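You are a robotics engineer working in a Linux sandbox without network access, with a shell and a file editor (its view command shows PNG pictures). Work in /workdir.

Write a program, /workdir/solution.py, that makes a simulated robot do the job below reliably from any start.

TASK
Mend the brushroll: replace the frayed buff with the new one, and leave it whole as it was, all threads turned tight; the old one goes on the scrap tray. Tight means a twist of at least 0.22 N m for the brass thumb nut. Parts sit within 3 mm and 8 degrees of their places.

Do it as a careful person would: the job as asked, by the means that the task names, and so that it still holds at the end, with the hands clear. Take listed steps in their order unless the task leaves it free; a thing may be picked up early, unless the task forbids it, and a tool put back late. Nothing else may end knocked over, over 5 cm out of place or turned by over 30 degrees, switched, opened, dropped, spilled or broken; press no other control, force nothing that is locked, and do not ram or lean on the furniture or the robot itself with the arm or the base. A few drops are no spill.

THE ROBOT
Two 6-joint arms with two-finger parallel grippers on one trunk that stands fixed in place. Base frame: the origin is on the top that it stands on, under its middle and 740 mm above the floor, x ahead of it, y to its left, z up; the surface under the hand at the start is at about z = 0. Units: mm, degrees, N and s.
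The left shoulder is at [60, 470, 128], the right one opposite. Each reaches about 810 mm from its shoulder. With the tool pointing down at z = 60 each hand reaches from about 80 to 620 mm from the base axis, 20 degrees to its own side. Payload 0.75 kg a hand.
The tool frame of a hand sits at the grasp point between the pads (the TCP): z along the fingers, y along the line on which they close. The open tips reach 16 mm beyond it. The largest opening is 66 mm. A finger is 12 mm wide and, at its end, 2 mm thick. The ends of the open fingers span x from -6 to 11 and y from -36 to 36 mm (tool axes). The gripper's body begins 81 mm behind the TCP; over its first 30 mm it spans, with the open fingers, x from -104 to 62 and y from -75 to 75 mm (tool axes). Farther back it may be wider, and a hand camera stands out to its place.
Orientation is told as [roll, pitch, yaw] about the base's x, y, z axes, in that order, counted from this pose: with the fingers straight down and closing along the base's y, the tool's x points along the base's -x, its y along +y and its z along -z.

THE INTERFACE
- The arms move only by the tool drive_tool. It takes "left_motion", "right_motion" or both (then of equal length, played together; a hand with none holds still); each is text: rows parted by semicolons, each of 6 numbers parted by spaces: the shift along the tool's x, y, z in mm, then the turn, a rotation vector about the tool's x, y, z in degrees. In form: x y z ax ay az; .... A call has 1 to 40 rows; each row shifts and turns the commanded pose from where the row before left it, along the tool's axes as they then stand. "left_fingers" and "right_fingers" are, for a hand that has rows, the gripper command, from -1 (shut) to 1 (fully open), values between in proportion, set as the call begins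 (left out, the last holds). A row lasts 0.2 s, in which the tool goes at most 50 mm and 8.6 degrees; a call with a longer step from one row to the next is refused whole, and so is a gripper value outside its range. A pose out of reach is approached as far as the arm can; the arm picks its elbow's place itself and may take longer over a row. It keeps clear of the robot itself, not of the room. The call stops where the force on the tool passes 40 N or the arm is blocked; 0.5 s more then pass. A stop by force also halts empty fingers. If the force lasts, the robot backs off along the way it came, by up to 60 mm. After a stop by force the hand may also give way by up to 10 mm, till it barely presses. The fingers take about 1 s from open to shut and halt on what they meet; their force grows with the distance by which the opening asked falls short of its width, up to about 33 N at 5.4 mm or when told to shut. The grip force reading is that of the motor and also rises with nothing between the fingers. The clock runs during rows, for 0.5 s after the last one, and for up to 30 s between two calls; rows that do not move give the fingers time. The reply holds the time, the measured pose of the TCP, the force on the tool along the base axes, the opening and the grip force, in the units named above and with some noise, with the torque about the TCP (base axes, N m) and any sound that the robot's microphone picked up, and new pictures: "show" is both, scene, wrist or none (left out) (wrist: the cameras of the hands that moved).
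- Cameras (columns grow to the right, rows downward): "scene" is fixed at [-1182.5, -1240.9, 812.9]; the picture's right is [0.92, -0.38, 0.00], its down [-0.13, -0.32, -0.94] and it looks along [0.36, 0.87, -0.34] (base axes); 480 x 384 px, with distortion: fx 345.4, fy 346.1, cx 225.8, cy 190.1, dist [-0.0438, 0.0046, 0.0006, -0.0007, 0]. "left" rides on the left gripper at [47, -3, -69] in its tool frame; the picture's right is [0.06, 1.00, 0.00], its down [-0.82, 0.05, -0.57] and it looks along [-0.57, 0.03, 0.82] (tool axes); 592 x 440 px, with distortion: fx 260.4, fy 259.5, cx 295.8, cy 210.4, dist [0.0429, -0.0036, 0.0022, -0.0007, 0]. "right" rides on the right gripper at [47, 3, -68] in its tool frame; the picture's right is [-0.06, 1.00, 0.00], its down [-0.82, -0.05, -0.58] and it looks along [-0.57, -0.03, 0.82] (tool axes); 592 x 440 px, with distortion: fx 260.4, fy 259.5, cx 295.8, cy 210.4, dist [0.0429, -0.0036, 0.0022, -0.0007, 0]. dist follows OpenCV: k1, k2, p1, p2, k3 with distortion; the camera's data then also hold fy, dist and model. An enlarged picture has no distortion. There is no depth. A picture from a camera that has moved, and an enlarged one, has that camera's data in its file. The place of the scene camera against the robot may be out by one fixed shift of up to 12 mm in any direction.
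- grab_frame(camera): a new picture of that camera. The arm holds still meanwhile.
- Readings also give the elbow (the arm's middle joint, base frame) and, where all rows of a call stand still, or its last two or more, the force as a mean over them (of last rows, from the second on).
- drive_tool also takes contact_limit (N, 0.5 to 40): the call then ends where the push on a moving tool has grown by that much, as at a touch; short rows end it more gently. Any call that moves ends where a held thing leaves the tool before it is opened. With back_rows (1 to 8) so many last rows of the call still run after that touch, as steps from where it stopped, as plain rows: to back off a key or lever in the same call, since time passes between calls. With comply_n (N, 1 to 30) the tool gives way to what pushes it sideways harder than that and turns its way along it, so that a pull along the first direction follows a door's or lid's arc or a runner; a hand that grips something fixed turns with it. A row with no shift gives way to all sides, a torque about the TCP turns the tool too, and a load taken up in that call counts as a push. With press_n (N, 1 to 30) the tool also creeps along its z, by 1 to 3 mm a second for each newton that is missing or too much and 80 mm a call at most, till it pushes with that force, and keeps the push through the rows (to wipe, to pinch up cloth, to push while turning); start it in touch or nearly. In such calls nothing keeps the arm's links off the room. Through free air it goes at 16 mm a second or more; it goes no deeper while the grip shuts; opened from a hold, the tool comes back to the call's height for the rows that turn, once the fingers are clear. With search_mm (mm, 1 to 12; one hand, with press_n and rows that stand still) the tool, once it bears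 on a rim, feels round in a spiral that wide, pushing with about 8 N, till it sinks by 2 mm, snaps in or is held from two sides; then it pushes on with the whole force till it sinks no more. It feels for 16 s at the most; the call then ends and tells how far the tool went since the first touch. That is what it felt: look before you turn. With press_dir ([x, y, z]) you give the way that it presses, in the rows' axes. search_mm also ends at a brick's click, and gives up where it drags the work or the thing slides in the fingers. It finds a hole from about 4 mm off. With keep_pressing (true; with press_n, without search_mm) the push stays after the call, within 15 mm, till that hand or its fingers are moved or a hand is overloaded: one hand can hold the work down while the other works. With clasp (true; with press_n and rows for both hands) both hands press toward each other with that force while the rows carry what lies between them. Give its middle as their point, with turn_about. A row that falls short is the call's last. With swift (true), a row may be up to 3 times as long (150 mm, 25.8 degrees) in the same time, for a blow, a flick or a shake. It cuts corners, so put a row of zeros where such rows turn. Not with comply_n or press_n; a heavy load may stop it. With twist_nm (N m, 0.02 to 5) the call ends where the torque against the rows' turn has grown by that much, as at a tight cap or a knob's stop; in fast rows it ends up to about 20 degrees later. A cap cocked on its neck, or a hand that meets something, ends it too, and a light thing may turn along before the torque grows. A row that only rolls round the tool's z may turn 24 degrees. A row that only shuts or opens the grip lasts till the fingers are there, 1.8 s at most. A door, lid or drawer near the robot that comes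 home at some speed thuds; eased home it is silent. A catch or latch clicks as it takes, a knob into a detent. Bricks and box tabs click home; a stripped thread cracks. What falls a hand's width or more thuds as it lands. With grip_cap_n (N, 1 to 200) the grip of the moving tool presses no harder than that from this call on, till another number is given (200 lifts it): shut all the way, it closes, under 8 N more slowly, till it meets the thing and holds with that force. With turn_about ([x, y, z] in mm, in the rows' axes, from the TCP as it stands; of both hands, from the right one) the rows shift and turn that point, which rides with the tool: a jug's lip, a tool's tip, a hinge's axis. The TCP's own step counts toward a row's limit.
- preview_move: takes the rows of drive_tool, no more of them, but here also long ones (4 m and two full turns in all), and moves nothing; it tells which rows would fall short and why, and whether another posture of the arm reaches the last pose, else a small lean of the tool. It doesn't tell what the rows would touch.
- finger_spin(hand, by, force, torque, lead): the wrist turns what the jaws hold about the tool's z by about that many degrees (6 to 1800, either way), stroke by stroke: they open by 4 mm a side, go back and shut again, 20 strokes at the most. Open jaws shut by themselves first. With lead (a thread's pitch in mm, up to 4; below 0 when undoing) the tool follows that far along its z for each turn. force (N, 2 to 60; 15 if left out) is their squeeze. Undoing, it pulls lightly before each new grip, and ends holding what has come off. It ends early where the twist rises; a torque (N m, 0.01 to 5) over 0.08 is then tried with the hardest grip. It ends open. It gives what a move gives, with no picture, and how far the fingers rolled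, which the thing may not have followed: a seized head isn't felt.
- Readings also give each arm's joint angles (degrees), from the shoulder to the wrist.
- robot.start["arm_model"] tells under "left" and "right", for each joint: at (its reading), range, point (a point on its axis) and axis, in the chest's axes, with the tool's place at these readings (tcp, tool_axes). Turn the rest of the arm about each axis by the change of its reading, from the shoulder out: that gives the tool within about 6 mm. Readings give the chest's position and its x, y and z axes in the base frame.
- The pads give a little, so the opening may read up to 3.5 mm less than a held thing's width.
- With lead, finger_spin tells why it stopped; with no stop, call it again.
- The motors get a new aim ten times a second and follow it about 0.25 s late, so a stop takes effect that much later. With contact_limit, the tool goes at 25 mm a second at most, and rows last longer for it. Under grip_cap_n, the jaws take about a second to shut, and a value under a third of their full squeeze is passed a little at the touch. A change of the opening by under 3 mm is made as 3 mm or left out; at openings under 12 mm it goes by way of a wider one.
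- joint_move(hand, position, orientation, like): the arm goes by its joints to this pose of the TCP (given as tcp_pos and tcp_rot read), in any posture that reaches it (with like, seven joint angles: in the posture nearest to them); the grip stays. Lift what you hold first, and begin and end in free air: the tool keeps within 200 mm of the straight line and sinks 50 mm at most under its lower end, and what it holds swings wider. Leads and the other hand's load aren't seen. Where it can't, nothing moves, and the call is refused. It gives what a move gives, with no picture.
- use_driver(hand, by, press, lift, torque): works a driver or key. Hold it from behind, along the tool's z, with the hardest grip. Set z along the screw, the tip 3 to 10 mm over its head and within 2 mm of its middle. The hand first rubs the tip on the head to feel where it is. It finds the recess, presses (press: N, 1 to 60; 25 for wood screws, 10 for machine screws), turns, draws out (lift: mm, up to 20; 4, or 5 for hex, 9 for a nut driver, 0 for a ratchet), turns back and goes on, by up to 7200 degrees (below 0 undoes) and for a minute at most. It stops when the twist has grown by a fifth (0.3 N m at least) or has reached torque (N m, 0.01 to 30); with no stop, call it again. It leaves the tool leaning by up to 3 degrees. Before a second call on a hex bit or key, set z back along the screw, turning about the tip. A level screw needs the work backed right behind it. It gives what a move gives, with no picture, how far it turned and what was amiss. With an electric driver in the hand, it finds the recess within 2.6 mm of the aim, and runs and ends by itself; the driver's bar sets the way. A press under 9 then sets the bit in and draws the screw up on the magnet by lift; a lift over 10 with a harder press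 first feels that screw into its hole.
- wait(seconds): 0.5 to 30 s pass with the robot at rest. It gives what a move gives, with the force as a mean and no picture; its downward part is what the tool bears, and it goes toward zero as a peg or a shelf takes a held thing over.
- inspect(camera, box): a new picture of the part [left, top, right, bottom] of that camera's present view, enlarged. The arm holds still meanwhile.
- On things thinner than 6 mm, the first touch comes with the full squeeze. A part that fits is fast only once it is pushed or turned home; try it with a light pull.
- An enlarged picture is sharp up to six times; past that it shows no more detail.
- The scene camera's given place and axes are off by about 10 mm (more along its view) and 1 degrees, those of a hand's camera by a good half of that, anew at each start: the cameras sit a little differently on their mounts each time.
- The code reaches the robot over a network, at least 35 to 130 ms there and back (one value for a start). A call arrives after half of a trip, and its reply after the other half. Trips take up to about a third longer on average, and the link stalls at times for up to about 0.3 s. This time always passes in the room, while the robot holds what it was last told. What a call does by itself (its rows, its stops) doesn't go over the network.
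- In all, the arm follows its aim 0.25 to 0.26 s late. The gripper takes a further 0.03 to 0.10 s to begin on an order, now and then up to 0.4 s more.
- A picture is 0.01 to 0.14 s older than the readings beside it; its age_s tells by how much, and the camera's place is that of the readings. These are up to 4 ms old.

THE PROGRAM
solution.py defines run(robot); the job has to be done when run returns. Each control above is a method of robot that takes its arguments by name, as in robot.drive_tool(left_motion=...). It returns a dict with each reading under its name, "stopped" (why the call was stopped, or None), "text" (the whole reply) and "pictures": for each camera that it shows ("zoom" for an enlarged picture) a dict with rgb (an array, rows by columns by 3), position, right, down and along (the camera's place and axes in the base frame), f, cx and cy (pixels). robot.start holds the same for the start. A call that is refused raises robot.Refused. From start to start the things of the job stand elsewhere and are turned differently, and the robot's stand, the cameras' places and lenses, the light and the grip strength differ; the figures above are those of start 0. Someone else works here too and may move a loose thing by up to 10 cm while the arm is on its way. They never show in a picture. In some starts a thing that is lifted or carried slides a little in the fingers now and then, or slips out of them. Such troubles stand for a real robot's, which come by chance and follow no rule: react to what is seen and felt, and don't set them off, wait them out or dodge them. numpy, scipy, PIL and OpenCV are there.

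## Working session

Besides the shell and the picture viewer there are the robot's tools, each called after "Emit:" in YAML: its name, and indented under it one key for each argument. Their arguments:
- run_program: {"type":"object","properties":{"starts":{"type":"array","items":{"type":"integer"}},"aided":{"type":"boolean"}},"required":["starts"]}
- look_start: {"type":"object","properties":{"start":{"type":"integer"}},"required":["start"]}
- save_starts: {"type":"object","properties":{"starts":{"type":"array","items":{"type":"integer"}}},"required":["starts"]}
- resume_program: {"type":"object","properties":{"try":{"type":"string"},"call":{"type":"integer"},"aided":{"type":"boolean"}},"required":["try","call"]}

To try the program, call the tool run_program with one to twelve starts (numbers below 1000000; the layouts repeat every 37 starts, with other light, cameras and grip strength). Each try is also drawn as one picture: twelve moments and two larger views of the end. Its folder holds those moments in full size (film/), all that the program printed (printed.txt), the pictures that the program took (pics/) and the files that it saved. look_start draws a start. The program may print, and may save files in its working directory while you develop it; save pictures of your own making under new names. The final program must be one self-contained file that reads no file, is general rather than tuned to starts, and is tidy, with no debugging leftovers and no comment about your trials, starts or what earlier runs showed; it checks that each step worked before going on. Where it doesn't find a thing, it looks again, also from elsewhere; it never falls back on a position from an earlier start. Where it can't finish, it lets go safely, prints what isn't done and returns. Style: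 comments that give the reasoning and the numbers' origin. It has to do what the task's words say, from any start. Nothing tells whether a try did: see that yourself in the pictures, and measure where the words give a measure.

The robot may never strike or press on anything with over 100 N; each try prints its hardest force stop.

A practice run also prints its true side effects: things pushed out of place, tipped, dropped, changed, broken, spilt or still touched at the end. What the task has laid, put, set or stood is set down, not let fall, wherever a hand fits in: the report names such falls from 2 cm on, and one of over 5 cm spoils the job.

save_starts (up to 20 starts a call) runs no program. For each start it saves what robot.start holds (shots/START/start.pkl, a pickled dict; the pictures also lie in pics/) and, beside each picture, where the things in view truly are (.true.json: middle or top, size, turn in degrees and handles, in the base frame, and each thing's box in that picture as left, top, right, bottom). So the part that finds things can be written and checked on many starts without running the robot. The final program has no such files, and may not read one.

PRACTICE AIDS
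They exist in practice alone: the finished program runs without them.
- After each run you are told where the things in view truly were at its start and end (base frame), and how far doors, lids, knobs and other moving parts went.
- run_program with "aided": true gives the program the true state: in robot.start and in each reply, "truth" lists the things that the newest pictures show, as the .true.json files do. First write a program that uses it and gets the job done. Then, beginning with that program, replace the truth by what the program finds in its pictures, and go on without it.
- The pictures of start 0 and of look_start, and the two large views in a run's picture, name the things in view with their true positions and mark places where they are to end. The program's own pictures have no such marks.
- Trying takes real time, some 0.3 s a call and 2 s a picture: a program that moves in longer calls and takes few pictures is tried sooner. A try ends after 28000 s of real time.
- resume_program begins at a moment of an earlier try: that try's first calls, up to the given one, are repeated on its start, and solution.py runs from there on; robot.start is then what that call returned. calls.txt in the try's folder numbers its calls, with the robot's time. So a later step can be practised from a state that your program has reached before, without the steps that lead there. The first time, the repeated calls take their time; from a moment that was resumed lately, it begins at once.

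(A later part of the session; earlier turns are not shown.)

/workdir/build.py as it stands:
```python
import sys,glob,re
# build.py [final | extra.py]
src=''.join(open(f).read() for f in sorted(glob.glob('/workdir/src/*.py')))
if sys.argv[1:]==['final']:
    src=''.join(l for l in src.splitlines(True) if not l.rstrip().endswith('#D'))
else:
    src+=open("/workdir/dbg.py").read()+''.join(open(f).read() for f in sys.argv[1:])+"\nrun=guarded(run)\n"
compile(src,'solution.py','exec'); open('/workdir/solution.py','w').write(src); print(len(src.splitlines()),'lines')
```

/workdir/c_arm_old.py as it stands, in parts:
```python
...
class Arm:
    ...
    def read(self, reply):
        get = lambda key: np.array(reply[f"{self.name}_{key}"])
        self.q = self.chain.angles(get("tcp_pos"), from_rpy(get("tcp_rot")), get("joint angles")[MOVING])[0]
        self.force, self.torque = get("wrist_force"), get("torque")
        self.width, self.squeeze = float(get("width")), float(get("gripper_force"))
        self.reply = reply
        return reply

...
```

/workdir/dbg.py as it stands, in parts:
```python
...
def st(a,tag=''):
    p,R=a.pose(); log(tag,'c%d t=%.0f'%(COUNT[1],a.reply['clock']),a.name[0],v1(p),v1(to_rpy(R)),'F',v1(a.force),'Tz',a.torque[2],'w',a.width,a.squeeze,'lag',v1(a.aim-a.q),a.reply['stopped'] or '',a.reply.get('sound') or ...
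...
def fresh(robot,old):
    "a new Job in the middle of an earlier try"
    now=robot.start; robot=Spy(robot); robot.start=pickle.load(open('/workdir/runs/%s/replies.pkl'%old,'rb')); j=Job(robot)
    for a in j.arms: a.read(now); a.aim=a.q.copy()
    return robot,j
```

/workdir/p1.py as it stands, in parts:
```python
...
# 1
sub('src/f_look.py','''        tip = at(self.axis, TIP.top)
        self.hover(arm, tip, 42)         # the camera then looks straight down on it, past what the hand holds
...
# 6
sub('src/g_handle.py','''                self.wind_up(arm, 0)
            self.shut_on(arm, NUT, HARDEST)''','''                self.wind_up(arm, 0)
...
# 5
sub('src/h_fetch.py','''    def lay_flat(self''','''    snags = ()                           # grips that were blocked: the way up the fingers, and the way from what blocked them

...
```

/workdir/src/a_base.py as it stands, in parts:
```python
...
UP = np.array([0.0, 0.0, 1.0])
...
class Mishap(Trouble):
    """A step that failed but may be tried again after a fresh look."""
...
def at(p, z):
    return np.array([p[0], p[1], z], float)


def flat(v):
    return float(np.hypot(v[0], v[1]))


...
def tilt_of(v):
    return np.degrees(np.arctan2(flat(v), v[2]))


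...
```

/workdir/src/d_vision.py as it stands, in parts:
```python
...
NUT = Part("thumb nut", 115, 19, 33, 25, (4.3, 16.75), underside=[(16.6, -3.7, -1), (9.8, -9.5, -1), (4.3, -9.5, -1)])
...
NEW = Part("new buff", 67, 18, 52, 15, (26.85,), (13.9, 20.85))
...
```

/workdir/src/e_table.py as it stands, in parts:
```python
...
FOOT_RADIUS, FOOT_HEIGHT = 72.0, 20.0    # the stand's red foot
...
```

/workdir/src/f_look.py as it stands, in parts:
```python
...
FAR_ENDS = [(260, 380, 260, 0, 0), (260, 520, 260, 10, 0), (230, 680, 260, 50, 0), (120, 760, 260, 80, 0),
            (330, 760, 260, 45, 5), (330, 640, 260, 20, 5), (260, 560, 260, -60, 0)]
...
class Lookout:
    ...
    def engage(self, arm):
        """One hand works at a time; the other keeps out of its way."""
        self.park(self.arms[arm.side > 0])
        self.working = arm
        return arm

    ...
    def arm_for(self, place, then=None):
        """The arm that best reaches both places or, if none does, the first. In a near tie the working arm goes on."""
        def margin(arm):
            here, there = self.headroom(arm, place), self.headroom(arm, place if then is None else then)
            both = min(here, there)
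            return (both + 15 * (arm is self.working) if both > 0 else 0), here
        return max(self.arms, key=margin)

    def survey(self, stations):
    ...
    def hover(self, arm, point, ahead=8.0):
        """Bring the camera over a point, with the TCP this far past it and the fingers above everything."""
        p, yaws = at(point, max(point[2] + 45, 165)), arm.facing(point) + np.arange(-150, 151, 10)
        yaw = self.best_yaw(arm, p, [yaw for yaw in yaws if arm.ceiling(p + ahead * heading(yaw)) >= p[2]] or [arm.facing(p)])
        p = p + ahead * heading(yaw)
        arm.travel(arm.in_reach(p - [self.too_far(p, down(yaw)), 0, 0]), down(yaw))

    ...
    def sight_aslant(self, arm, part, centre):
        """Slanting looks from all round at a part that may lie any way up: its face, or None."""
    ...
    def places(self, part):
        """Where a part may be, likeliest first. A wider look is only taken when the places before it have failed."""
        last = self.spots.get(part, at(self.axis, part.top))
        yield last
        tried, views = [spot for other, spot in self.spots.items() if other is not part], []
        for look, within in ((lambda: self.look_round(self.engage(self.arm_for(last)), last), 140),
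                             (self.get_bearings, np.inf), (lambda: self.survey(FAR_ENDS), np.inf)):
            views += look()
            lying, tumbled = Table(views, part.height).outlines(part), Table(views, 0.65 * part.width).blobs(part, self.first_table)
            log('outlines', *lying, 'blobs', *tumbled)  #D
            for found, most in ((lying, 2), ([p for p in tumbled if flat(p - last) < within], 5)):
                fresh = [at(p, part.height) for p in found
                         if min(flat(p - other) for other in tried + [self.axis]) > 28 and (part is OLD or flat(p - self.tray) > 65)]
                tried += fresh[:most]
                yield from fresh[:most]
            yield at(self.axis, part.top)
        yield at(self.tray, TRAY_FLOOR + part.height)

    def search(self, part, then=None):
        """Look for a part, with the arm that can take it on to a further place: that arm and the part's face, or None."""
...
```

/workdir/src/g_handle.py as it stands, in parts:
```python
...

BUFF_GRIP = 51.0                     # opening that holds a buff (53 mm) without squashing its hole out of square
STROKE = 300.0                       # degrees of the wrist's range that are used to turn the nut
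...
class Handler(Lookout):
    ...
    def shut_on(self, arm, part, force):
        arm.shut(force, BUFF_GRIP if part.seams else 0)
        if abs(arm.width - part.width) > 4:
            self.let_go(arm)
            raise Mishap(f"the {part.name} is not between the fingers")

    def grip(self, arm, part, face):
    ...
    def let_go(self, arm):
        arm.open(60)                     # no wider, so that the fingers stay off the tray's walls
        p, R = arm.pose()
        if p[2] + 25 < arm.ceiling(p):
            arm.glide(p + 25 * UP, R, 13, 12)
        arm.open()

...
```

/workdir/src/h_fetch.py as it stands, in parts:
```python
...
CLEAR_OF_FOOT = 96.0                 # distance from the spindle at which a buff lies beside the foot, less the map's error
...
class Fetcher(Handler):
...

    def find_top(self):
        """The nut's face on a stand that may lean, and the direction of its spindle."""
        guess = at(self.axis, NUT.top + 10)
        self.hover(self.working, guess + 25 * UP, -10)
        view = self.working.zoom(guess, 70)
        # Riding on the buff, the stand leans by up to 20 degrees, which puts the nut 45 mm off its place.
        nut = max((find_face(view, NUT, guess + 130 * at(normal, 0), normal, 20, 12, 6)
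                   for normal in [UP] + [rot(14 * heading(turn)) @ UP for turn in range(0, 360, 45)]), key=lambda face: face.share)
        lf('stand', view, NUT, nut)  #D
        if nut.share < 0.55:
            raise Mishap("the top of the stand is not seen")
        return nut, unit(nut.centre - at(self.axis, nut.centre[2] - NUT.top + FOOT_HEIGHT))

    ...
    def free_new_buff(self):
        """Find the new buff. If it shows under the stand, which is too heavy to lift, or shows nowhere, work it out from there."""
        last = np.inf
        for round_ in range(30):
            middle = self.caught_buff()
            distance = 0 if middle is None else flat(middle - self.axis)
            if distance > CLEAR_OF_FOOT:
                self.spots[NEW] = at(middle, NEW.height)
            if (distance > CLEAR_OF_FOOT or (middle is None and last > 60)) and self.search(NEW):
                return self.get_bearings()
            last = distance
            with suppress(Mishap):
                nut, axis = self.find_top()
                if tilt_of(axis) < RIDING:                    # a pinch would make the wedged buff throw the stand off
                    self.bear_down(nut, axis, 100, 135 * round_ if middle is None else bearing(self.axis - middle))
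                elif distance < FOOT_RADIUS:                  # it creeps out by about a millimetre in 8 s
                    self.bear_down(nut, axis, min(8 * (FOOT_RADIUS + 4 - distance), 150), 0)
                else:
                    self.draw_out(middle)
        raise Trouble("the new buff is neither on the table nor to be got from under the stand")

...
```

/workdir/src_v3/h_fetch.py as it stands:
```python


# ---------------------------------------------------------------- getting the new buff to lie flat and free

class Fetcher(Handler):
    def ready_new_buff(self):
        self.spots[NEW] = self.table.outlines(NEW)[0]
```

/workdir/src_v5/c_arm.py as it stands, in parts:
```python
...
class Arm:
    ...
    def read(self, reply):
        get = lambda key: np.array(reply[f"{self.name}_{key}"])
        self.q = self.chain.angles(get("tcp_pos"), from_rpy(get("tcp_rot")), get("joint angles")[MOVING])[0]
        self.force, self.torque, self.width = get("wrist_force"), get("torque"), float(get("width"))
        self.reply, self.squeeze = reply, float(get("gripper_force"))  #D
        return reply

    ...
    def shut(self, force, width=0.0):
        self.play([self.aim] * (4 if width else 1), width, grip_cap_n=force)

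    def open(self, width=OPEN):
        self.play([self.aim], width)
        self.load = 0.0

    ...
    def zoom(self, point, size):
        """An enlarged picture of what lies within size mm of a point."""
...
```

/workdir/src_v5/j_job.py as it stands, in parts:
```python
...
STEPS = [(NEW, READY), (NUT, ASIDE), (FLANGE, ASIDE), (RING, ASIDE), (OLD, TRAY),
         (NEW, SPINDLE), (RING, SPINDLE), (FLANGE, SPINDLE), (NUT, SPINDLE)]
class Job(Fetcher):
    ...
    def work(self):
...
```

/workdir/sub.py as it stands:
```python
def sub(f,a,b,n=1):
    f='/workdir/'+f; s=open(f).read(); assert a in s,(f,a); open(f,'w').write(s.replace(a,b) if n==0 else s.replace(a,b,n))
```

```bash
cd /workdir && ./lg 040_start24 "glide\|stroke\|waited\|settled\|TRUE \(tan\|clamp\|brass\|buff\|brushroll\)" | sed -n '/gripped frayed/,/tray now/p' | sed 's/\.0\b//g; s/,//g' | cut -c1-140 | head -90
```

```text
gripped frayed buff c290 t=596 l [268.2 152.8 88.8] [-0 -0.2 -56.4] F [-1.1 -0.4 0.7] Tz 0.03 w 50.7 1 stopped in row 4 (left hand): the hel
 TRUE frayed buff [264 155 77] -110 2
 TRUE frayed buff [263 155 76] -109 0
 SEE hand v056 frayed buff [-8.7 -0.2 0.6] n [ 0. 0.01 -1. ] share 0.15 score 0.07 y1 side 2.5
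MISHAP the frayed buff sits badly in the hand
 SEE hand v057 frayed buff [-0.2 1.4 -2.7] n [-0.01 -0.05 -1. ] share 0.24 score 0.08 y1 side 3
unloaded c308 t=620 l [157.9 -69.7 51.8] [0.2 -0.5 -79.8] F [0.4 1.9 -0.5] Tz -0.02 w 0 22.3 
 SEE sight v058 frayed buff [179.1 -59.7 21] n [0. 0. 1.] share 0.00 score 0.05 y0 side 0.7
 SEE sight v059 frayed buff [137.5 -56.5 21] n [0. 0. 1.] share 0.00 score 0.05 y0 side 1.2
 SEE aslant v060 frayed buff [120.3 -60 30.2] n [-0.97 -0.06 0.24] share 0.00 score 0.00 y0 side 0
outlines [272. 154. 18.] [150. 220. 18.] [256. -22. 18.] [188. 12. 18.] [ 348. -254. 18.] blobs [182. 6. 33.8] [252. -20. 33.8] [ 316. -488.
 SEE sight v069 frayed buff [362.1 -272.7 20.8] n [ 0. -0.04 1. ] share 0.15 score 0.24 y0 side 38
 SEE sight v070 frayed buff [360.3 -274.4 21.2] n [0.01 0.06 1. ] share 0.14 score 0.24 y0 side -28.2
 SEE aslant v071 frayed buff [335.1 -272.9 32] n [-0.48 -0.71 0.51] share 0.06 score 0.00 y0 side 0
 SEE sight v077 frayed buff [267.6 152.8 86.3] n [ 0. -0.01 1. ] share 0.87 score 0.74 y0 side -20.7
 TEXT c367 stopped in row 4 (left hand): the held thing left the tool; the commanded pose is now the measured one
STOPPED c367 t=759 l [267.9 152.4 87.7] [0 0 -56.3] F [0.2 -0.6 0.9] Tz 0.03 w 51.5 0 stopped in row 4 (left hand): the held thing left the 
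gripped frayed buff c367 t=759 l [267.9 152.4 87.7] [0 0 -56.3] F [0.2 -0.6 0.9] Tz 0.03 w 51.5 0 stopped in row 4 (left hand): the held thi
 TRUE frayed buff [263 156 77] -111 0
 TRUE frayed buff [263 156 76] -110 0
 TRUE frayed buff [263 157 76] -112 0
 SEE hand v078 frayed buff [-1.7 -4.2 -5.7] n [-0.05 -0.03 -1. ] share 0.22 score 0.07 y1 side -3.5
MISHAP the frayed buff sits badly in the hand
 SEE hand v079 frayed buff [-1.9 -4.1 -6.2] n [-0.05 -0.01 -1. ] share 0.19 score 0.08 y1 side 7.5
unloaded c385 t=783 l [157.3 -71.1 53] [0.4 -0.4 -79.8] F [-0.1 -0.5 0.6] Tz -0.08 w 0 24 
 SEE sight v080 frayed buff [178.9 -60.3 21] n [0. 0. 1.] share 0.00 score 0.06 y0 side -0.5
 SEE sight v081 frayed buff [137.9 -58.4 27.1] n [-0.02 0. 1. ] share 0.06 score 0.06 y0 side 12.3
 SEE aslant v082 frayed buff [117.9 -58 48.9] n [-0.92 -0.22 0.32] share 0.01 score 0.00 y0 side 0
outlines [272. 152. 18.] [150. 220. 18.] [256. -22. 18.] [186. 12. 18.] [ 348. -254. 18.] blobs [182. 6. 33.8] [254. -20. 33.8] [ 318. -484.
 SEE sight v091 frayed buff [362.4 -272.9 18.8] n [0.05 0.09 0.99] share 0.16 score 0.24 y0 side -38.1
 SEE sight v092 frayed buff [361.4 -274.5 20.6] n [0.04 0.13 0.99] share 0.12 score 0.25 y0 side -38.7
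 SEE aslant v093 frayed buff [335 -272.4 32.5] n [-0.49 -0.7 0.52] share 0.05 score 0.00 y0 side 0
 SEE sight v099 frayed buff [267.7 154.2 86.4] n [ 0. -0.01 1. ] share 0.87 score 0.73 y0 side -21.7
 TRUE frayed buff [263 157 76] -109 0
 TEXT c442 stopped in row 4 (left hand): the held thing left the tool; the commanded pose is now the measured one
STOPPED c442 t=918 l [267.6 154.4 87.2] [-0.2 0.1 -56.3] F [0.6 -1.1 1.3] Tz 0.03 w 51 0 stopped in row 4 (left hand): the held thing left t
gripped frayed buff c442 t=918 l [267.6 154.4 87.2] [-0.2 0.1 -56.3] F [0.6 -1.1 1.3] Tz 0.03 w 51 0 stopped in row 4 (left hand): the held 
 TRUE frayed buff [263 157 83] -109 0
 TRUE frayed buff [263 157 85] -108 0
 TRUE frayed buff [263 157 89] -109 0
 TRUE frayed buff [263 157 95] -109 0
 TRUE frayed buff [263 157 101] -109 0
 TRUE frayed buff [263 157 104] -109 0
 TRUE frayed buff [263 157 109] -109 0
 TRUE frayed buff [263 157 113] -109 0
 TRUE frayed buff [263 157 118] -109 0
 TRUE frayed buff [263 157 121] -109 0
 TRUE frayed buff [263 158 127] -109 0
 TRUE frayed buff [263 157 131] -109 0
 TRUE frayed buff [263 157 137] -109 0
 TRUE frayed buff [263 157 142] -109 0
 TRUE frayed buff [156 -70 45] -132 1
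 SEE hand v100 frayed buff [0.3 0 3.4] n [ 0.01 -0.01 -1. ] share 0.97 score 0.68 y0 side -37.6
 TRUE frayed buff [157 -69 34] -132 1
 TRUE frayed buff [157 -68 24] -132 1
 TRUE frayed buff [155 -69 16] -132 0
 TRUE frayed buff [155 -69 9] -132 0
set down frayed buff short 1.4 c463 t=942 l [157.6 -70.8 20.7] [-0.1 0 -79.8] F [1.1 -0.7 5.2] Tz 0.03 w 51.2 2.2 
 SEE sight v101 frayed buff [156.8 -72 18.9] n [-0. -0.01 1. ] share 0.96 score 0.78 y0 side -41.5
 SEE again v102 frayed buff [156.4 -71.9 18.4] n [-0. -0.01 1. ] share 0.97 score 0.71 y0 side -41.5
 TRUE frayed buff [155 -70 9] -132 0
 TEXT c483 stopped in row 4 (right hand): the held thing left the tool; the commanded pose is now the measured one
STOPPED c483 t=972 r [156.8 -71.9 19.7] [-0.1 0 76.5] F [-0.7 -0.3 1] Tz -0.03 w 45.5 13.4 stopped in row 4 (right hand): the held thing lef
MISHAP the frayed buff is not between the fingers
 SEE sight v103 frayed buff [156.8 -72 19.2] n [-0. -0.01 1. ] share 0.96 score 0.77 y0 side -42.3
 SEE again v104 frayed buff [156.3 -72.1 18.3] n [-0. -0.01 1. ] share 0.98 score 0.69 y0 side -41.8
 TEXT c501 stopped in row 3 (right hand): the held thing left the tool; the commanded pose is now the measured one
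STOPPED c501 t=992 r [156.7 -72.5 22.7] [0.1 0 76.2] F [1.4 0.9 0.9] Tz 0.03 w 50.7 3.4 stopped in row 3 (right hand): the held thing left t
gripped frayed buff c501 t=992 r [156.7 -72.5 22.7] [0.1 0 76.2] F [1.4 0.9 0.9] Tz 0.03 w 50.7 3.4 stopped in row 3 (right hand): the held 
 TRUE frayed buff [155 -69 18] -132 0
 TRUE frayed buff [155 -69 27] -132 0
 TRUE frayed buff [359 -236 48] 159 1
 TRUE scrap tray [357 -184 12] 55 0
 SEE hand v105 frayed buff [-0.5 0.4 4.4] n [ 0.01 0.01 -1. ] share 0.98 score 0.64 y0 side 29.2
 TRUE frayed buff [356 -236 37] 159 1
 TRUE frayed buff [357 -235 33] 159 0
set down frayed buff short 22.5 c507 t=1001 r [358.4 -239 44.9] [1.5 0.7 7.8] F [-1.9 -0.6 8.4] Tz -0.06 w 51 3.7 
MISHAP something is in the way under the frayed buff
 TRUE scrap tray [357 -183 12] 55 0
 TRUE frayed buff [320 -76 58] -143 1
 TRUE frayed buff [319 -77 52] -142 1
 TRUE frayed buff [319 -77 48] -142 1
 TRUE frayed buff [319 -77 43] -142 1
 TRUE frayed buff [319 -77 39] -142 1
 TRUE frayed buff [320 -77 33] -142 1
 TRUE frayed buff [319 -78 29] -143 1
 TRUE frayed buff [319 -77 24] -143 1
 TRUE frayed buff [318 -78 19] -143 1
 TRUE frayed buff [318 -78 15] -143 1
 TRUE frayed buff [318 -77 11] -142 1
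```

```bash
cd /workdir && ./lg 040_start87 "stroke\|waited\|TRUE \(tan\|clamp\|brass\|frayed\|brushroll\)" | grep -B34 -A22 -m1 "does not go down" | sed 's/\.0\b//g; s/,//g' | cut -c1-130
```

```text
 glide c249 t=414 l [176.2 -38 135.3] [0.5 0.7 -37.4] F [0.5 -3.4 1.5] Tz 0.01 w 50.9 3.4 
 TRUE buff [183 -39 121] 2 0
 glide c250 t=415 l [176.6 -37.6 132.3] [0.4 0.3 -37.3] F [1.2 -6.2 4.6] Tz -0.04 w 50.9 3.4 
 TRUE buff [183 -39 121] 3 1
 glide c251 t=416 l [176.7 -37.6 132] [0.3 0.2 -37.2] F [1.5 -5 7.1] Tz -0.01 w 50.9 3.6 
 TRUE buff [184 -39 76] 3 1
 glide c252 t=417 l [177.1 -36 126.7] [0.4 0.1 -37.3] F [1 -3.3 1.7] Tz -0.02 w 52.4 0.1 
 TRUE buff [184 -39 76] 3 0
 glide c253 t=418 l [177.4 -37.4 124.5] [0.1 -0.1 -37.2] F [0.8 -2.2 1] Tz -0.03 w 49.8 0.1 
 glide c254 t=419 l [177.1 -35.8 115.6] [0.3 0.1 -37.2] F [1.4 -2 1.9] Tz -0.06 w 49.8 0 
 glide c255 t=420 l [177.2 -36.5 115.8] [0.2 -0.1 -37.2] F [-0.1 0 0.3] Tz -0.01 w 49.8 0 
 glide c256 t=421 l [177.5 -37.2 112.2] [-0 -0.3 -37.2] F [-0.6 -1.5 1.8] Tz 0.01 w 49.8 0 
 glide c257 t=422 l [176.5 -38.2 103.8] [-0.3 -0.1 -37.3] F [-0.2 -2.4 0.9] Tz 0.05 w 49.8 0.1 
 TRUE buff [184 -38 76] 3 0
 glide c258 t=423 l [177.1 -37.4 100.1] [-0.3 -0.2 -37.3] F [-0.1 -0.6 4] Tz 0.05 w 50.2 0.5 
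 TRUE buff [184 -38 75] 3 0
 glide c259 t=424 l [177.4 -37.6 98.3] [-0.5 -0.4 -37.3] F [-0.8 -2 11.9] Tz 0.04 w 50.2 0.8 
put on new buff short 11.1 c259 t=424 l [177.4 -37.6 98.3] [-0.5 -0.4 -37.3] F [-0.8 -2 11.9] Tz 0.04 w 50.2 0.8 
 TRUE buff [184 -38 75] 5 1
 TRUE buff [184 -39 75] -1 1
 TRUE buff [184 -38 75] 1 1
 glide c263 t=429 l [178.1 -37.2 98.8] [-0.6 -0.6 -37.7] F [-0.7 1.8 8.9] Tz -0.05 w 49.8 0.3 
put on new buff short 11.6 c263 t=429 l [178.1 -37.2 98.8] [-0.6 -0.6 -37.7] F [-0.7 1.8 8.9] Tz -0.05 w 49.8 0.3 
 TRUE buff [184 -38 75] 3 1
 TRUE buff [184 -39 75] -1 1
 TRUE buff [184 -38 75] 1 1
 TRUE buff [184 -38 75] 2 1
 glide c267 t=433 l [178.5 -36.6 98.8] [-0.4 -0.5 -37.8] F [-1.2 6.8 7] Tz -0.06 w 50.2 0.5 
 TRUE buff [184 -39 75] 1 0
 glide c268 t=434 l [178.8 -37.1 98.6] [-0.5 -0.6 -37.7] F [0 4.2 12] Tz 0.01 w 50.5 0.6 
put on new buff short 11.5 c268 t=434 l [178.8 -37.1 98.6] [-0.5 -0.6 -37.7] F [0 4.2 12] Tz 0.01 w 50.5 0.6 
 TRUE buff [184 -39 75] 2 1
 TRUE buff [184 -39 75] -3 1
 TRUE buff [184 -39 75] -2 1
MISHAP the new buff does not go down the spindle
 SEE hand v036 new buff [5.9 -0.1 10.4] n [-0.09 -0.01 -1. ] share 0.78 score 0.52 y0 side -37.3
 TRUE buff [184 -39 76] -1 0
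 glide c273 t=440 l [178.3 -37.9 103.1] [-0.9 -0.5 -38] F [-0.8 1 -1.6] Tz 0.07 w 49.8 0.1 
 glide c274 t=441 l [178.1 -37.3 109.1] [-1 -0.6 -38] F [0 -0.3 -1.8] Tz 0.04 w 49.8 0 
 glide c275 t=442 l [178.2 -38 114.3] [-1.1 -0.7 -38.1] F [-0.3 -0.2 -2.2] Tz 0 w 49.8 0.1 
 glide c276 t=443 l [178.4 -38.3 119.4] [-1.1 -0.7 -38] F [-0.3 1 -2.8] Tz -0.03 w 49.8 0 
 glide c277 t=444 l [178.5 -39.1 125.1] [-1.2 -0.8 -38.1] F [0 0.1 -1.8] Tz 0 w 49.8 0 
 glide c278 t=445 l [178.4 -38.6 127.5] [-1.1 -0.7 -38.1] F [-0.2 1 -2] Tz -0.02 w 49.8 0.1 
 glide c279 t=446 l [178.3 -38.4 131] [-1.1 -0.6 -38.1] F [-0.7 0.2 -2.1] Tz -0.03 w 49.8 0.1 
 glide c280 t=447 l [178.4 -37.3 135.9] [-0.9 -0.7 -38.1] F [-0.4 -0.3 -2] Tz 0.02 w 49.8 0.2 
 glide c281 t=448 l [178.3 -37.3 142.1] [-0.9 -0.7 -38.2] F [-1.2 0.9 -2.9] Tz 0.03 w 49.8 0 
 glide c282 t=449 l [178.6 -38.6 151.4] [-1 -0.9 -38.2] F [-1.3 3.2 -2.7] Tz 0 w 49.8 0 
 glide c283 t=450 l [178.5 -38.2 154.2] [-1 -0.9 -38.2] F [-1.4 4.1 -2.1] Tz 0 w 49.8 0.1 
 glide c284 t=451 l [178.5 -38.2 158.3] [-1 -1 -38.1] F [-1.7 3.5 -2.6] Tz 0.02 w 49.8 0 
 glide c285 t=452 l [178.4 -38.2 162.5] [-1.1 -1 -38.2] F [-0.9 4.9 -1.6] Tz 0.03 w 49.8 0 
 glide c286 t=453 l [178.5 -37.1 170.6] [-1 -1 -38.2] F [-2.7 6.7 -2.1] Tz 0.03 w 49.8 0 
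 SEE tip v037 spindle's tip [176.7 -36.5 130] n [0. 0. 1.] share 1.00 score 0.97 y0 side 2.5
 SEE hand v038 new buff [0.1 -4.2 2.8] n [-0.14 -0.01 -0.99] share 0.20 score 0.15 y1 side -9.2
MISHAP the new buff sits badly in the hand
 SEE hand v039 new buff [1 -4.5 0.7] n [-0.17 -0.03 -0.98] share 0.21 score 0.17 y1 side -10.7
unloaded c291 t=461 l [225.6 -43.5 170.4] [0.5 0.3 -7.2] F [-1.8 3.9 -2] Tz -0.1 w 0 0.1 
 SEE sight v040 new buff [218.4 -65 18] n [ 0.01 -0.01 1. ] share 0.10 score 0.14 y0 side -14.3
```

```bash
cd /workdir && for d in runs/03[3-9]_start* runs/040_start*; do [ -f $d/log.txt ] && grep -v "TRUE\|glide\|TEXT\|STOPPED" $d/log.txt | awk -v d=${d#runs/} '/^gripped (frayed|new) buff/{match($0,/ w [0-9.]+ [0-9.]+/); w=substr($0,RSTART+3,RLENGTH-3); l=($0~/left the/)?"L":""; p=$2; pend=1; next} pend&&/SEE hand/{match($0,/share [0-9.]+/); s=substr($0,RSTART+6,4); printf "%s:%s%s %s%s | ", substr(p,1,1), w, l, "", (s<0.5?"LOST":""); pend=0} pend&&/MISHAP/{printf "%s:%s%s M | ", substr(p,1,1), w, l; pend=0} END{print d}'; done | grep ":" | cut -c1-170
```

```text
f:52.0 2.4  | n:50.7 2.5L  | 033_start1
f:48.9 20.0  | f:51.0 2.0L  | n:51.0 0.1L  | 033_start10
f:52.2 1.5L  | n:51.7 0.1L LOST | n:50.3 3.8L  | 033_start13
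f:51.1 4.4  | f:51.9 0.1L  | n:51.4 5.1 M | 033_start15
f:50.4 2.6L  | n:51.0 4.6 M | 033_start16
f:50.5 2.9L  | f:51.9 1.7  | n:51.7 2.2  | 033_start17
f:51.0 3.3 M | n:50.8 3.3L  | n:52.1 0.6L M | n:51.6 4.9 M | 033_start18
f:51.7 2.5 M | f:54.1 0.1  | n:51.7 1.6 M | 033_start19
f:52.0 2.5 M | n:52.0 1.3  | 033_start3
f:50.6 3.3L  | n:50.9 2.4L  | 033_start5
f:52.9 5.9 M | n:51.5 2.4 M | n:52.4 5.0 M | 033_start7
n:51.1 4.3 M | 038_start14
n:51.0 3.7L  | f:51.5 1.7  | f:51.5 1.9  | n:51.2 2.1  | 039_start12
n:50.4 2.5L  | f:50.8 3.1L  | n:50.4 2.3L  | 039_start14
f:50.5 2.5L  | n:50.9 2.9L  | 039_start75
f:50.9 3.4L  | n:51.0 2.2L  | 039_start77
f:50.6 2.4L  | n:50.6 2.9L  | n:50.6 3.1L  | 039_start78
f:50.0 5.3L  | n:51.6 2.4L LOST | n:50.4 3.1L  | 039_start79
f:51.8 2.2  | f:51.8 2.5  | n:51.4 1.8 M | n:51.1 2.6  | n:51.4 2.3 M | n:51.4 1.5 M | n:51.1 2.4 M | n:51.4 1.4  | 039_start80
f:50.7 2.4L  | n:51.3 1.9  | n:51.3 2.0  | 039_start81
f:50.7 3.1L  | f:51.3 1.9  | n:51.6 2.7  | 039_start82
f:51.5 2.6  | f:51.5 2.1  | n:51.1 2.9L  | 039_start84
f:51.1 1.9L  | f:50.8 3.1L  | n:50.8 3.7L  | 040_start0
f:51.4 2.3  | f:50.7 2.7L  | n:51.7 2.5  | 040_start11
n:50.4 2.6L  | f:51.2 1.5 M | f:51.7 1.7  | n:51.7 1.9  | 040_start2
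f:51.2 2.0L  | n:51.7 2.2  | 040_start20
f:50.9 3.1L  | f:51.4 2.1  | n:50.9 2.3L  | 040_start23
f:50.7 1.0L LOST | f:51.5 0.0L LOST | f:51.0 0.0L  | f:50.7 3.4L  | f:51.2 1.6L  | n:51.5 0.1L  | 040_start24
f:51.0 3.0L  | f:51.4 1.9L  | n:51.2 1.9  | 040_start27
n:50.4 2.9  | f:50.4 3.4L  | n:51.5 1.8  | 040_start29
f:51.7 1.7  | n:51.0 2.7L  | 040_start35
f:51.8 1.9  | f:51.8 2.0  | n:51.4 1.7  | 040_start80
f:50.2 4.3L  | n:50.9 3.2L  | n:51.7 0.5L LOST | n:51.7 1.8  | 040_start87
f:50.5 2.2L  | n:49.1 2.2L  | 040_start9
```

```bash
cd /workdir && cat > p2.py <<'EOF'
from sub import sub
sub('src/c_arm.py','''        self.force, self.torque, self.width = get("wrist_force"), get("torque"), float(get("width"))
        self.reply, self.squeeze = reply, float(get("gripper_force"))  #D
''','''        self.force, self.torque = get("wrist_force"), get("torque")
        self.width, self.squeeze = float(get("width")), float(get("gripper_force"))
        self.reply = reply  #D
''')
sub('src/g_handle.py','BUFF_GRIP = 51.0                     # opening that holds a buff (53 mm) without squashing its hole out of square',
 'BUFF_GRIPS = (51.0, 50.0, 49.0)      # openings that hold a buff (53 mm) without squashing its hole out of square')
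sub('src/g_handle.py','''        arm.shut(force, BUFF_GRIP if part.seams else 0)
        if abs(arm.width - part.width) > 4:
            self.let_go(arm)
            raise Mishap(f"the {part.name} is not between the fingers")
''','''        for opening in BUFF_GRIPS if part.seams else [0]:
            arm.shut(force, opening)
            if abs(arm.width - part.width) < 4.5 and arm.squeeze > 1.3:      # a buff slides out of a lighter grip
                return
            st(arm, 'regrip')  #D
            arm.open(58)
        self.let_go(arm)
        raise Mishap(f"the {part.name} is not between the fingers")
''')
sub('src/f_look.py','''                             (self.get_bearings, np.inf), (lambda: self.survey(FAR_ENDS), np.inf)):
''','''                             (self.get_bearings, np.inf), (lambda: self.survey(FAR_ENDS), np.inf)):
            yield at(self.axis, part.top)
''')
sub('src/f_look.py','''                yield from fresh[:most]
            yield at(self.axis, part.top)
''','''                yield from fresh[:most]
''')
sub('src/h_fetch.py','''    def find_top(self):''','''    def is_loose(self, middle):
        """Whether a buff at the foot lies clear of it, or has sprung out and stands on its edge."""
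        distance = flat(middle - self.axis)
        if FOOT_RADIUS < distance < CLEAR_OF_FOOT:
            face = self.sight_aslant(self.working, NEW, middle)
            return face is not None and tilt_of(face.normal) > 40
        return distance >= CLEAR_OF_FOOT

    def find_top(self):''')
sub('src/h_fetch.py','''            if distance > CLEAR_OF_FOOT:
                self.spots[NEW] = at(middle, NEW.height)
            if (distance > CLEAR_OF_FOOT or (middle is None and last > 60)) and self.search(NEW):
''','''            loose = middle is not None and self.is_loose(middle)
            if loose:
                self.spots[NEW] = at(middle, NEW.height)
            if (loose or (middle is None and last > 60)) and self.search(NEW):
''')
EOF
python p2.py && python build.py && grep -h "^gripped \(thumb\|flange\|tan\)\|^stroke\|^run down\|^burst" runs/040_*/log.txt runs/039_*/log.txt | sed 's/.* w \([0-9.]*\) \([0-9.]*\).*/\2/' | sort -n | head -5; ./lg 040_start11 "glide\|stroke\|waited\|settled\|TRUE \(tan\|clamp\|brass\|frayed\|scrap\)" | sed -n '1,/pinched/p' | grep -v "SEE sight" | sed 's/\.0\b//g; s/,//g' | cut -c1-120
```

```text
1580 lines
12.2
12.3
12.3
12.4
12.4
 TRUE brushroll stand [249 141 66] -102 1
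 TRUE buff [213 175 11] -97 4
calib 0.13979041321417046 4293 [ 1.05 0.13 -0.1 -2.13 -1.87 4.35 5.04 1.01 -2.79 -0.18 0.27 -0.27] [-0.51 0.07 0.17 0.48
stand [250. 142. 0.] tray [ 190. -166. 0.]
at foot [250. 142. 0.] None False 06:55:01
 SEE aslant v026 new buff [201.9 -129.2 40.8] n [0.13 0.85 0.51] share 0.11 score 0.00 y0 side 0
outlines [ 308. -482. 18.] [ 172. -150. 18.] blobs [ 296. -456. 33.8] [ 210. -190. 33.8] [ 172. -142. 33.8] [ 160. -192.
 SEE aslant v037 new buff [300 -514.2 21.7] n [-0.2 -0.98 0.01] share 0.26 score 0.00 y0 side 0
calib 0.1501308162802261 3952 [ 1.1 0.12 -0.14 -2.14 -1.79 4.41 4.99 1.12 -2.47 -0.15 0.27 -0.28] [-0.47 0.09 0.21 0.47 
stand [250. 142. 0.] tray [ 190. -166. 0.]
outlines [ 308. -482. 18.] [340. 558. 18.] [ 210. -154. 18.] blobs [ 304. -460. 33.8] [502. 406. 33.8] [446. 556. 33.8] 
 SEE aslant v063 new buff [347.2 555.4 28.3] n [-0.09 0.08 0.99] share 0.29 score 0.00 y0 side 0
 SEE aslant v071 new buff [518 441.8 -18.7] n [ 0.87 -0.06 0.49] share -0.06 score 0.00 y0 side 0
 SEE aslant v079 new buff [460.7 570.6 22.5] n [-0.28 -0.05 0.96] share 0.25 score 0.00 y0 side 0
 SEE aslant v087 new buff [398.9 579.9 43.9] n [ 0.89 -0.1 0.44] share -0.07 score 0.00 y0 side 0
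 SEE aslant v095 new buff [347.8 554.9 25.2] n [ 0.15 -0.23 0.96] share 0.30 score 0.00 y0 side 0
 SEE aslant v103 new buff [252.4 567.8 35.6] n [-1. 0.03 0.08] share 0.03 score 0.00 y0 side 0
outlines [ 308. -480. 18.] [ 210. -152. 18.] blobs [ 294. -476. 33.8] [ 166. -170. 33.8] [ 210. -194. 33.8] [ 212. -144.
 SEE aslant v127 new buff [254.1 588.9 34.8] n [-0.99 0.09 0.05] share 0.00 score 0.00 y0 side 0
 SEE aslant v137 new buff [201.7 -128.8 38.9] n [0.11 0.85 0.52] share 0.08 score 0.00 y0 side 0
 SEE stand v143 thumb nut [253.9 142.2 134.4] n [ 0.02 -0.02 1. ] share 0.96 score 0.87 y1 side 8.8
at foot [250. 142. 0.] None False 07:05:57
 SEE stand v147 thumb nut [254.1 140.6 136] n [ 0.01 -0.01 1. ] share 0.90 score 0.83 y1 side -38.3
 TRUE brushroll stand [249 141 67] -102 1
 TRUE brushroll stand [248 140 67] -102 2
pressing c316 t=795 l [252.8 139.8 139.5] [0.2 -0.1 -45] F [-1.5 4 11.3] Tz 0.01 w 33.3 22.2 
 TRUE brushroll stand [247 138 67] -100 2
 TRUE buff [211 171 10] -94 4
 TRUE brushroll stand [247 137 67] -98 2
 TRUE buff [211 170 10] -92 3
 TRUE brushroll stand [246 136 67] -97 2
 TRUE buff [213 169 10] -91 3
 TRUE buff [214 168 10] -91 3
 TRUE buff [216 168 10] -92 3
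 TRUE brushroll stand [246 136 68] -97 2
 TRUE buff [217 167 10] -93 3
 TRUE brushroll stand [246 137 68] -97 3
 TRUE buff [218 167 10] -94 3
 TRUE brushroll stand [245 137 68] -97 3
 TRUE buff [219 166 10] -95 2
 TRUE brushroll stand [245 137 69] -98 3
 TRUE buff [220 166 10] -96 2
 TRUE brushroll stand [245 137 69] -97 4
 TRUE buff [221 165 10] -97 2
at foot [244. 138. 0.] None False 07:17:31
 SEE stand v151 thumb nut [252 136.3 138.1] n [ 0.06 -0.02 1. ] share 0.92 score 0.85 y1 side -29.8
 TRUE brushroll stand [244 136 69] -97 4
pressing c348 t=939 l [250.3 133.9 139.1] [0 -0 -90.2] F [0.1 1.1 12.3] Tz -0.06 w 33.4 22.2 
 TRUE brushroll stand [245 135 69] -97 4
 TRUE brushroll stand [245 135 70] -96 4
 TRUE brushroll stand [244 129 82] -96 3
 TRUE brushroll stand [243 130 81] -96 2
 TRUE brushroll stand [251 119 79] -97 13
at foot [246. 132. 0.] None False 07:21:27
 SEE stand v155 thumb nut [264.3 106.4 145.8] n [ 0.13 -0.19 0.97] share 0.98 score 0.67 y1 side 34.2
 TRUE brushroll stand [250 119 79] -97 13
 TRUE brushroll stand [250 118 79] -97 13
pressing c373 t=1008 l [261.2 106.2 145.5] [0.2 -0.4 -54.7] F [-2.4 2.9 15.1] Tz -0.01 w 33.5 23.4 
 TRUE brushroll stand [249 119 78] -96 12
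 TRUE brushroll stand [249 118 78] -96 12
 TRUE brushroll stand [249 118 77] -95 12
 TRUE brushroll stand [249 117 78] -95 12
 TRUE brushroll stand [249 117 77] -95 11
 TRUE brushroll stand [249 117 76] -95 11
 TRUE brushroll stand [249 117 76] -94 10
 TRUE brushroll stand [249 116 76] -94 10
 TRUE buff [211 174 9] -98 1
at foot [246. 126. 0.] [214. 174. 0.] 57.688820407423826 07:36:50
 SEE stand v159 thumb nut [258.3 104.8 142.9] n [ 0.08 -0.16 0.98] share 0.97 score 0.73 y1 side 29.7
pressing c410 t=1204 l [258 104.6 144] [0.3 -0.4 -59.8] F [0 3.6 15.3] Tz -0.08 w 32.6 20.8 
 TRUE buff [211 175 9] -99 1
 TRUE buff [211 176 9] -99 1
 TRUE brushroll stand [249 115 75] -95 10
 TRUE buff [210 177 9] -100 1
 TRUE buff [210 178 9] -100 1
 TRUE buff [210 179 9] -101 1
 TRUE brushroll stand [249 115 75] -95 9
 TRUE buff [209 180 9] -101 1
 TRUE buff [209 181 9] -102 1
 TRUE buff [209 182 9] -103 1
 TRUE buff [209 183 9] -103 1
 TRUE brushroll stand [249 114 75] -95 9
 TRUE buff [208 184 9] -104 1
 TRUE buff [208 185 9] -105 1
 TRUE brushroll stand [249 114 74] -95 9
 TRUE buff [208 186 9] -105 1
 TRUE buff [207 187 9] -106 1
 TRUE brushroll stand [248 114 74] -94 9
 TRUE buff [207 188 9] -106 1
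 TRUE buff [206 189 9] -106 1
 TRUE brushroll stand [248 113 74] -94 8
 TRUE brushroll stand [248 114 74] -94 8
at foot [246. 122. 0.] [208. 190. 0.] 77.89736837660179 07:51:21
 SEE stand v163 thumb nut [257 104.4 141.9] n [ 0.06 -0.13 0.99] share 0.96 score 0.60 y1 side 35.6
 TRUE buff [206 189 9] -105 1
pinched c451 t=1407 l [207.1 196.4 22.5] [0.2 -30 -60.5] F [-1.4 4.7 4.7] Tz 0.09 w 45.3 16.1 
```

```bash
cd /workdir && grep -A6 "SEE stand v143" runs/040_start11/log.txt | cut -c1-170; grep -n "c14[0-9] \|c15[0-9] " runs/040_start2/log.txt | cut -c1-100 | head -8; sed -n 130,152p runs/040_start2/calls.txt | cut -c1-60
cat > e24.py <<'EOF'
_run=run
def run(robot):
    if robot.start['clock']<1: return _run(robot)
    robot,j=fresh(robot,'040_start2'); STEPS[1:]=[]; j.work()
EOF
python build.py e24.py
```

```text
  SEE stand v143 thumb nut [253.9 142.2 134.4] n [ 0.02 -0.02  1.  ] share 0.96 score 0.87 y1 side 8.8
at foot [250. 142.   0.] None False 07:05:57
  SEE stand v147 thumb nut [254.1 140.6 136.0] n [ 0.01 -0.01  1.  ] share 0.90 score 0.83 y1 side -38.3
   glide c309 t=788 l [250.7 135.2 168.2] [0.3 -0.7 -45.7] F [0.1 -0.4 1.2] Tz -0.05 w 66.0 0.2 lag [-0.5 0.2 0.8 0.1 -0.5 -0.2]  
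   glide c310 t=788 l [250.8 136.1 162.8] [0.5 -0.7 -45.8] F [0.1 -0.8 1.4] Tz 0.01 w 66.0 0.1 lag [-0.8 0.2 0.8 0.4 -0.4 -0.3]  
   glide c311 t=790 l [250.6 135.9 157.2] [0.3 -0.3 -45.4] F [0.2 -0.8 1.8] Tz 0.01 w 66.0 0.0 lag [-1.0 -0.0 1.2 0.4 -0.7 -0.7]  
   glide c312 t=790 l [251.5 139.0 150.9] [0.3 -0.1 -45.2] F [1.0 -0.3 1.9] Tz 0.08 w 66.0 0.1 lag [-1.0 0.1 0.9 0.4 -0.7 -0.8]  
184:   glide c155 t=583 l [233.7 57.1 34.9] [0.2 30.0 -178.7] F [-0.2 0.8 1.1] Tz 0.0 w 65.9 0.0 lag
185:   glide c156 t=584 l [235.4 55.4 32.1] [0.7 30.1 -178.5] F [-0.9 0.1 1.1] Tz 0.01 w 65.9 0.1 la
186:   glide c157 t=585 l [237.5 55.9 26.5] [0.5 30.0 -178.3] F [-0.5 0.9 1.5] Tz -0.06 w 65.9 0.1 l
187:   glide c158 t=586 l [239.3 55.2 21.9] [0.8 29.9 -178.0] F [-0.2 -1.1 1.8] Tz 0.03 w 65.9 0.0 l
188:   glide c159 t=587 l [239.6 56.7 20.1] [0.4 29.9 -178.2] F [0.0 -1.4 0.8] Tz -0.03 w 65.9 0.1 l
130 497.4 s wait
131 508.0 s wait
132 518.5 s wait
133 529.1 s wait
134 539.7 s wait
135 540.4 s drive_tool
136 541.6 s drive_tool
137 542.6 s drive_tool
138 543.5 s drive_tool
139 544.5 s drive_tool
140 545.3 s drive_tool
141 551.3 s drive_tool
142 551.4 s grab_frame
143 556.2 s drive_tool
144 556.2 s grab_frame
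145 561.0 s drive_tool
146 561.1 s grab_frame
147 566.2 s drive_tool
148 566.3 s inspect
149 575.1 s drive_tool
150 576.1 s drive_tool
151 577.1 s drive_tool
152 578.8 s drive_tool
1584 lines
```

```bash
cd /workdir && python - <<'EOF'
from sub import sub
sub('src/h_fetch.py','''        guess = at(self.axis, NUT.top + 10)
        self.hover(self.working, guess + 25 * UP, -10)
        view = self.working.zoom(guess, 70)
''','''        arm, guess = self.engage(self.arm_for(self.axis)), at(self.axis, NUT.top + 10)
        self.hover(arm, guess + 25 * UP, -10)
        view = arm.zoom(guess, 70)
''')
EOF
python build.py e24.py
```

```text
1584 lines
```

Emit:
resume_program:
  try: "040_start2"
  call: 142
  aided: true

```text
start 2: the program ran to its end; ended at 930 s after 158 calls; force stops 0; side effects: none; picture: runs/041_start2/film.png
truly, at the start (base frame, mm): brushroll stand middle [341.0, 73.0, 66.0], turned -39.0 degrees; black bristle ring middle [341.0, 73.0, 41.0], turned -39.0 degrees; black bristle ring middle [341.0, 73.0, 59.0], turned -39.0 degrees; buff middle [285.0, 77.0, 11.0], turned -62.0 degrees; tan bristle ring middle [342.0, 73.0, 95.0], turned -39.0 degrees; clamping flange middle [342.0, 73.0, 110.0], turned -39.0 degrees; brass thumb nut middle [342.0, 73.0, 125.0], turned -39.0 degrees; frayed buff middle [342.0, 73.0, 77.0], turned -39.0 degrees; scrap tray middle [320.0, -180.0, 12.0], turned 179.0 degrees; moose cut-out middle [222.0, 358.0, 41.0], turned -89.0 degrees; brushroll leaflet middle [570.0, 125.0, 133.0], turned -89.0 degrees; fir cut-out middle [306.0, 412.0, 59.0], turned -89.0 degrees; forest cut-out middle [391.0, 384.0, 58.0], turned -89.0 degrees
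truly, at the end (base frame, mm): brushroll stand middle [330.0, 61.0, 65.0], turned -24.0 degrees; black bristle ring middle [330.0, 61.0, 40.0], turned -25.0 degrees; black bristle ring middle [330.0, 61.0, 58.0], turned -25.0 degrees; buff middle [182.0, 119.0, 9.0], turned 105.0 degrees; tan bristle ring middle [330.0, 61.0, 94.0], turned -25.0 degrees; clamping flange middle [330.0, 61.0, 109.0], turned -26.0 degrees; brass thumb nut middle [330.0, 61.0, 124.0], turned -47.0 degrees; frayed buff middle [330.0, 61.0, 76.0], turned -25.0 degrees; scrap tray middle [320.0, -180.0, 12.0], turned 179.0 degrees; moose cut-out middle [222.0, 358.0, 41.0], turned -89.0 degrees; fir cut-out middle [306.0, 412.0, 59.0], turned -89.0 degrees; forest cut-out middle [391.0, 384.0, 58.0], turned -89.0 degrees; slotted scene base middle [272.0, 581.0, 15.0], turned -89.0 degrees; shortbread middle [385.0, -516.0, 10.0], turned -4.0 degrees; gift box leaflet middle [578.0, -357.0, 133.0], turned 91.0 degrees; forest scene leaflet middle [555.0, 588.0, 133.0], turned -89.0 degrees
truly, parts that move: green gift box right front ear turns from 90 (shut) to 0 (open) degrees: -0 at the start, -0 to -0 on the way, -0 at the end
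The brushroll has its new buff, the nut is tight, and the frayed buff is on the scrap tray.
```

```bash
cd /workdir && ./lg 041_start2 "glide\|stroke\|waited\|settled\|TRUE" | sed 's/\.0\b//g; s/,//g' | cut -c1-120; python build.py
```

```text
calib 0.2263407246670341 2655 [ 1.8 0.2 -0.44 -3.97 -1.26 -2.13 -2.05 2.18 -1.67 0.03 0.09 0.06] [-0.52 0.21 -0.15 0.45 
stand [332. 60. 0.] tray [ 322. -180. 0.]
 SEE sight v017 new buff [393 -520.8 11] n [0.11 0.06 0.99] share 0.19 score 0.29 y0 side -4.4
 SEE sight v018 new buff [391.7 -517.4 18.2] n [-0.12 -0.04 0.99] share 0.21 score 0.27 y0 side -1.9
at foot [332. 60. 0.] [250. 60. 0.] 82 10:15:19
 SEE aslant v022 new buff [243.6 65.8 27.5] n [-0.78 0.63 0.01] share 0.63 score 0.00 y0 side 0
 SEE sight v028 new buff [252.8 55.2 18] n [-0.04 0.01 1. ] share 0.18 score 0.15 y0 side -39.2
 SEE sight v029 new buff [252.4 46.1 17.4] n [ 0.02 -0.07 1. ] share 0.23 score 0.19 y0 side -36.6
 SEE aslant v030 new buff [243.6 65.8 27.3] n [-0.78 0.63 0. ] share 0.62 score 0.00 y0 side 0
calib 0.2167684494901565 2834 [ 1.79 0.3 -0.6 -3.99 -1.19 -2.16 -2.01 2.12 -1.6 0.04 0.08 0.07] [-0.58 0.12 -0.05 0.46 0
stand [332. 60. 0.] tray [ 322. -180. 0.]
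 SEE sight v052 new buff [252.8 58.3 30.8] n [-0.06 -0.02 1. ] share 0.17 score 0.13 y0 side -38.4
 SEE sight v053 new buff [250.1 60.8 30.7] n [0.03 0.02 1. ] share 0.18 score 0.19 y0 side -37.5
 SEE aslant v054 new buff [243.9 65.8 27.5] n [-0.77 0.63 0.02] share 0.68 score 0.00 y0 side 0
turn up 555.5516114750762 [245.86 64.16 35.02] [ 0. -40. -39.23] -40 8.931376130637204
gripped new buff c137 t=899 l [246 63.3 35.7] [-0.2 -40 -39] F [0.1 3.1 1] Tz -0.04 w 51.2 2.3 
turned c149 t=916 l [184 111.2 21.1] [-0.8 40.1 -99.1] F [-0.5 3.2 -0.5] Tz 0.03 w 51.2 1.4 
 SEE sight v060 new buff [185.9 119.9 19] n [-0. -0.01 1. ] share 0.97 score 0.95 y0 side 14.5
DONE
1580 lines
```

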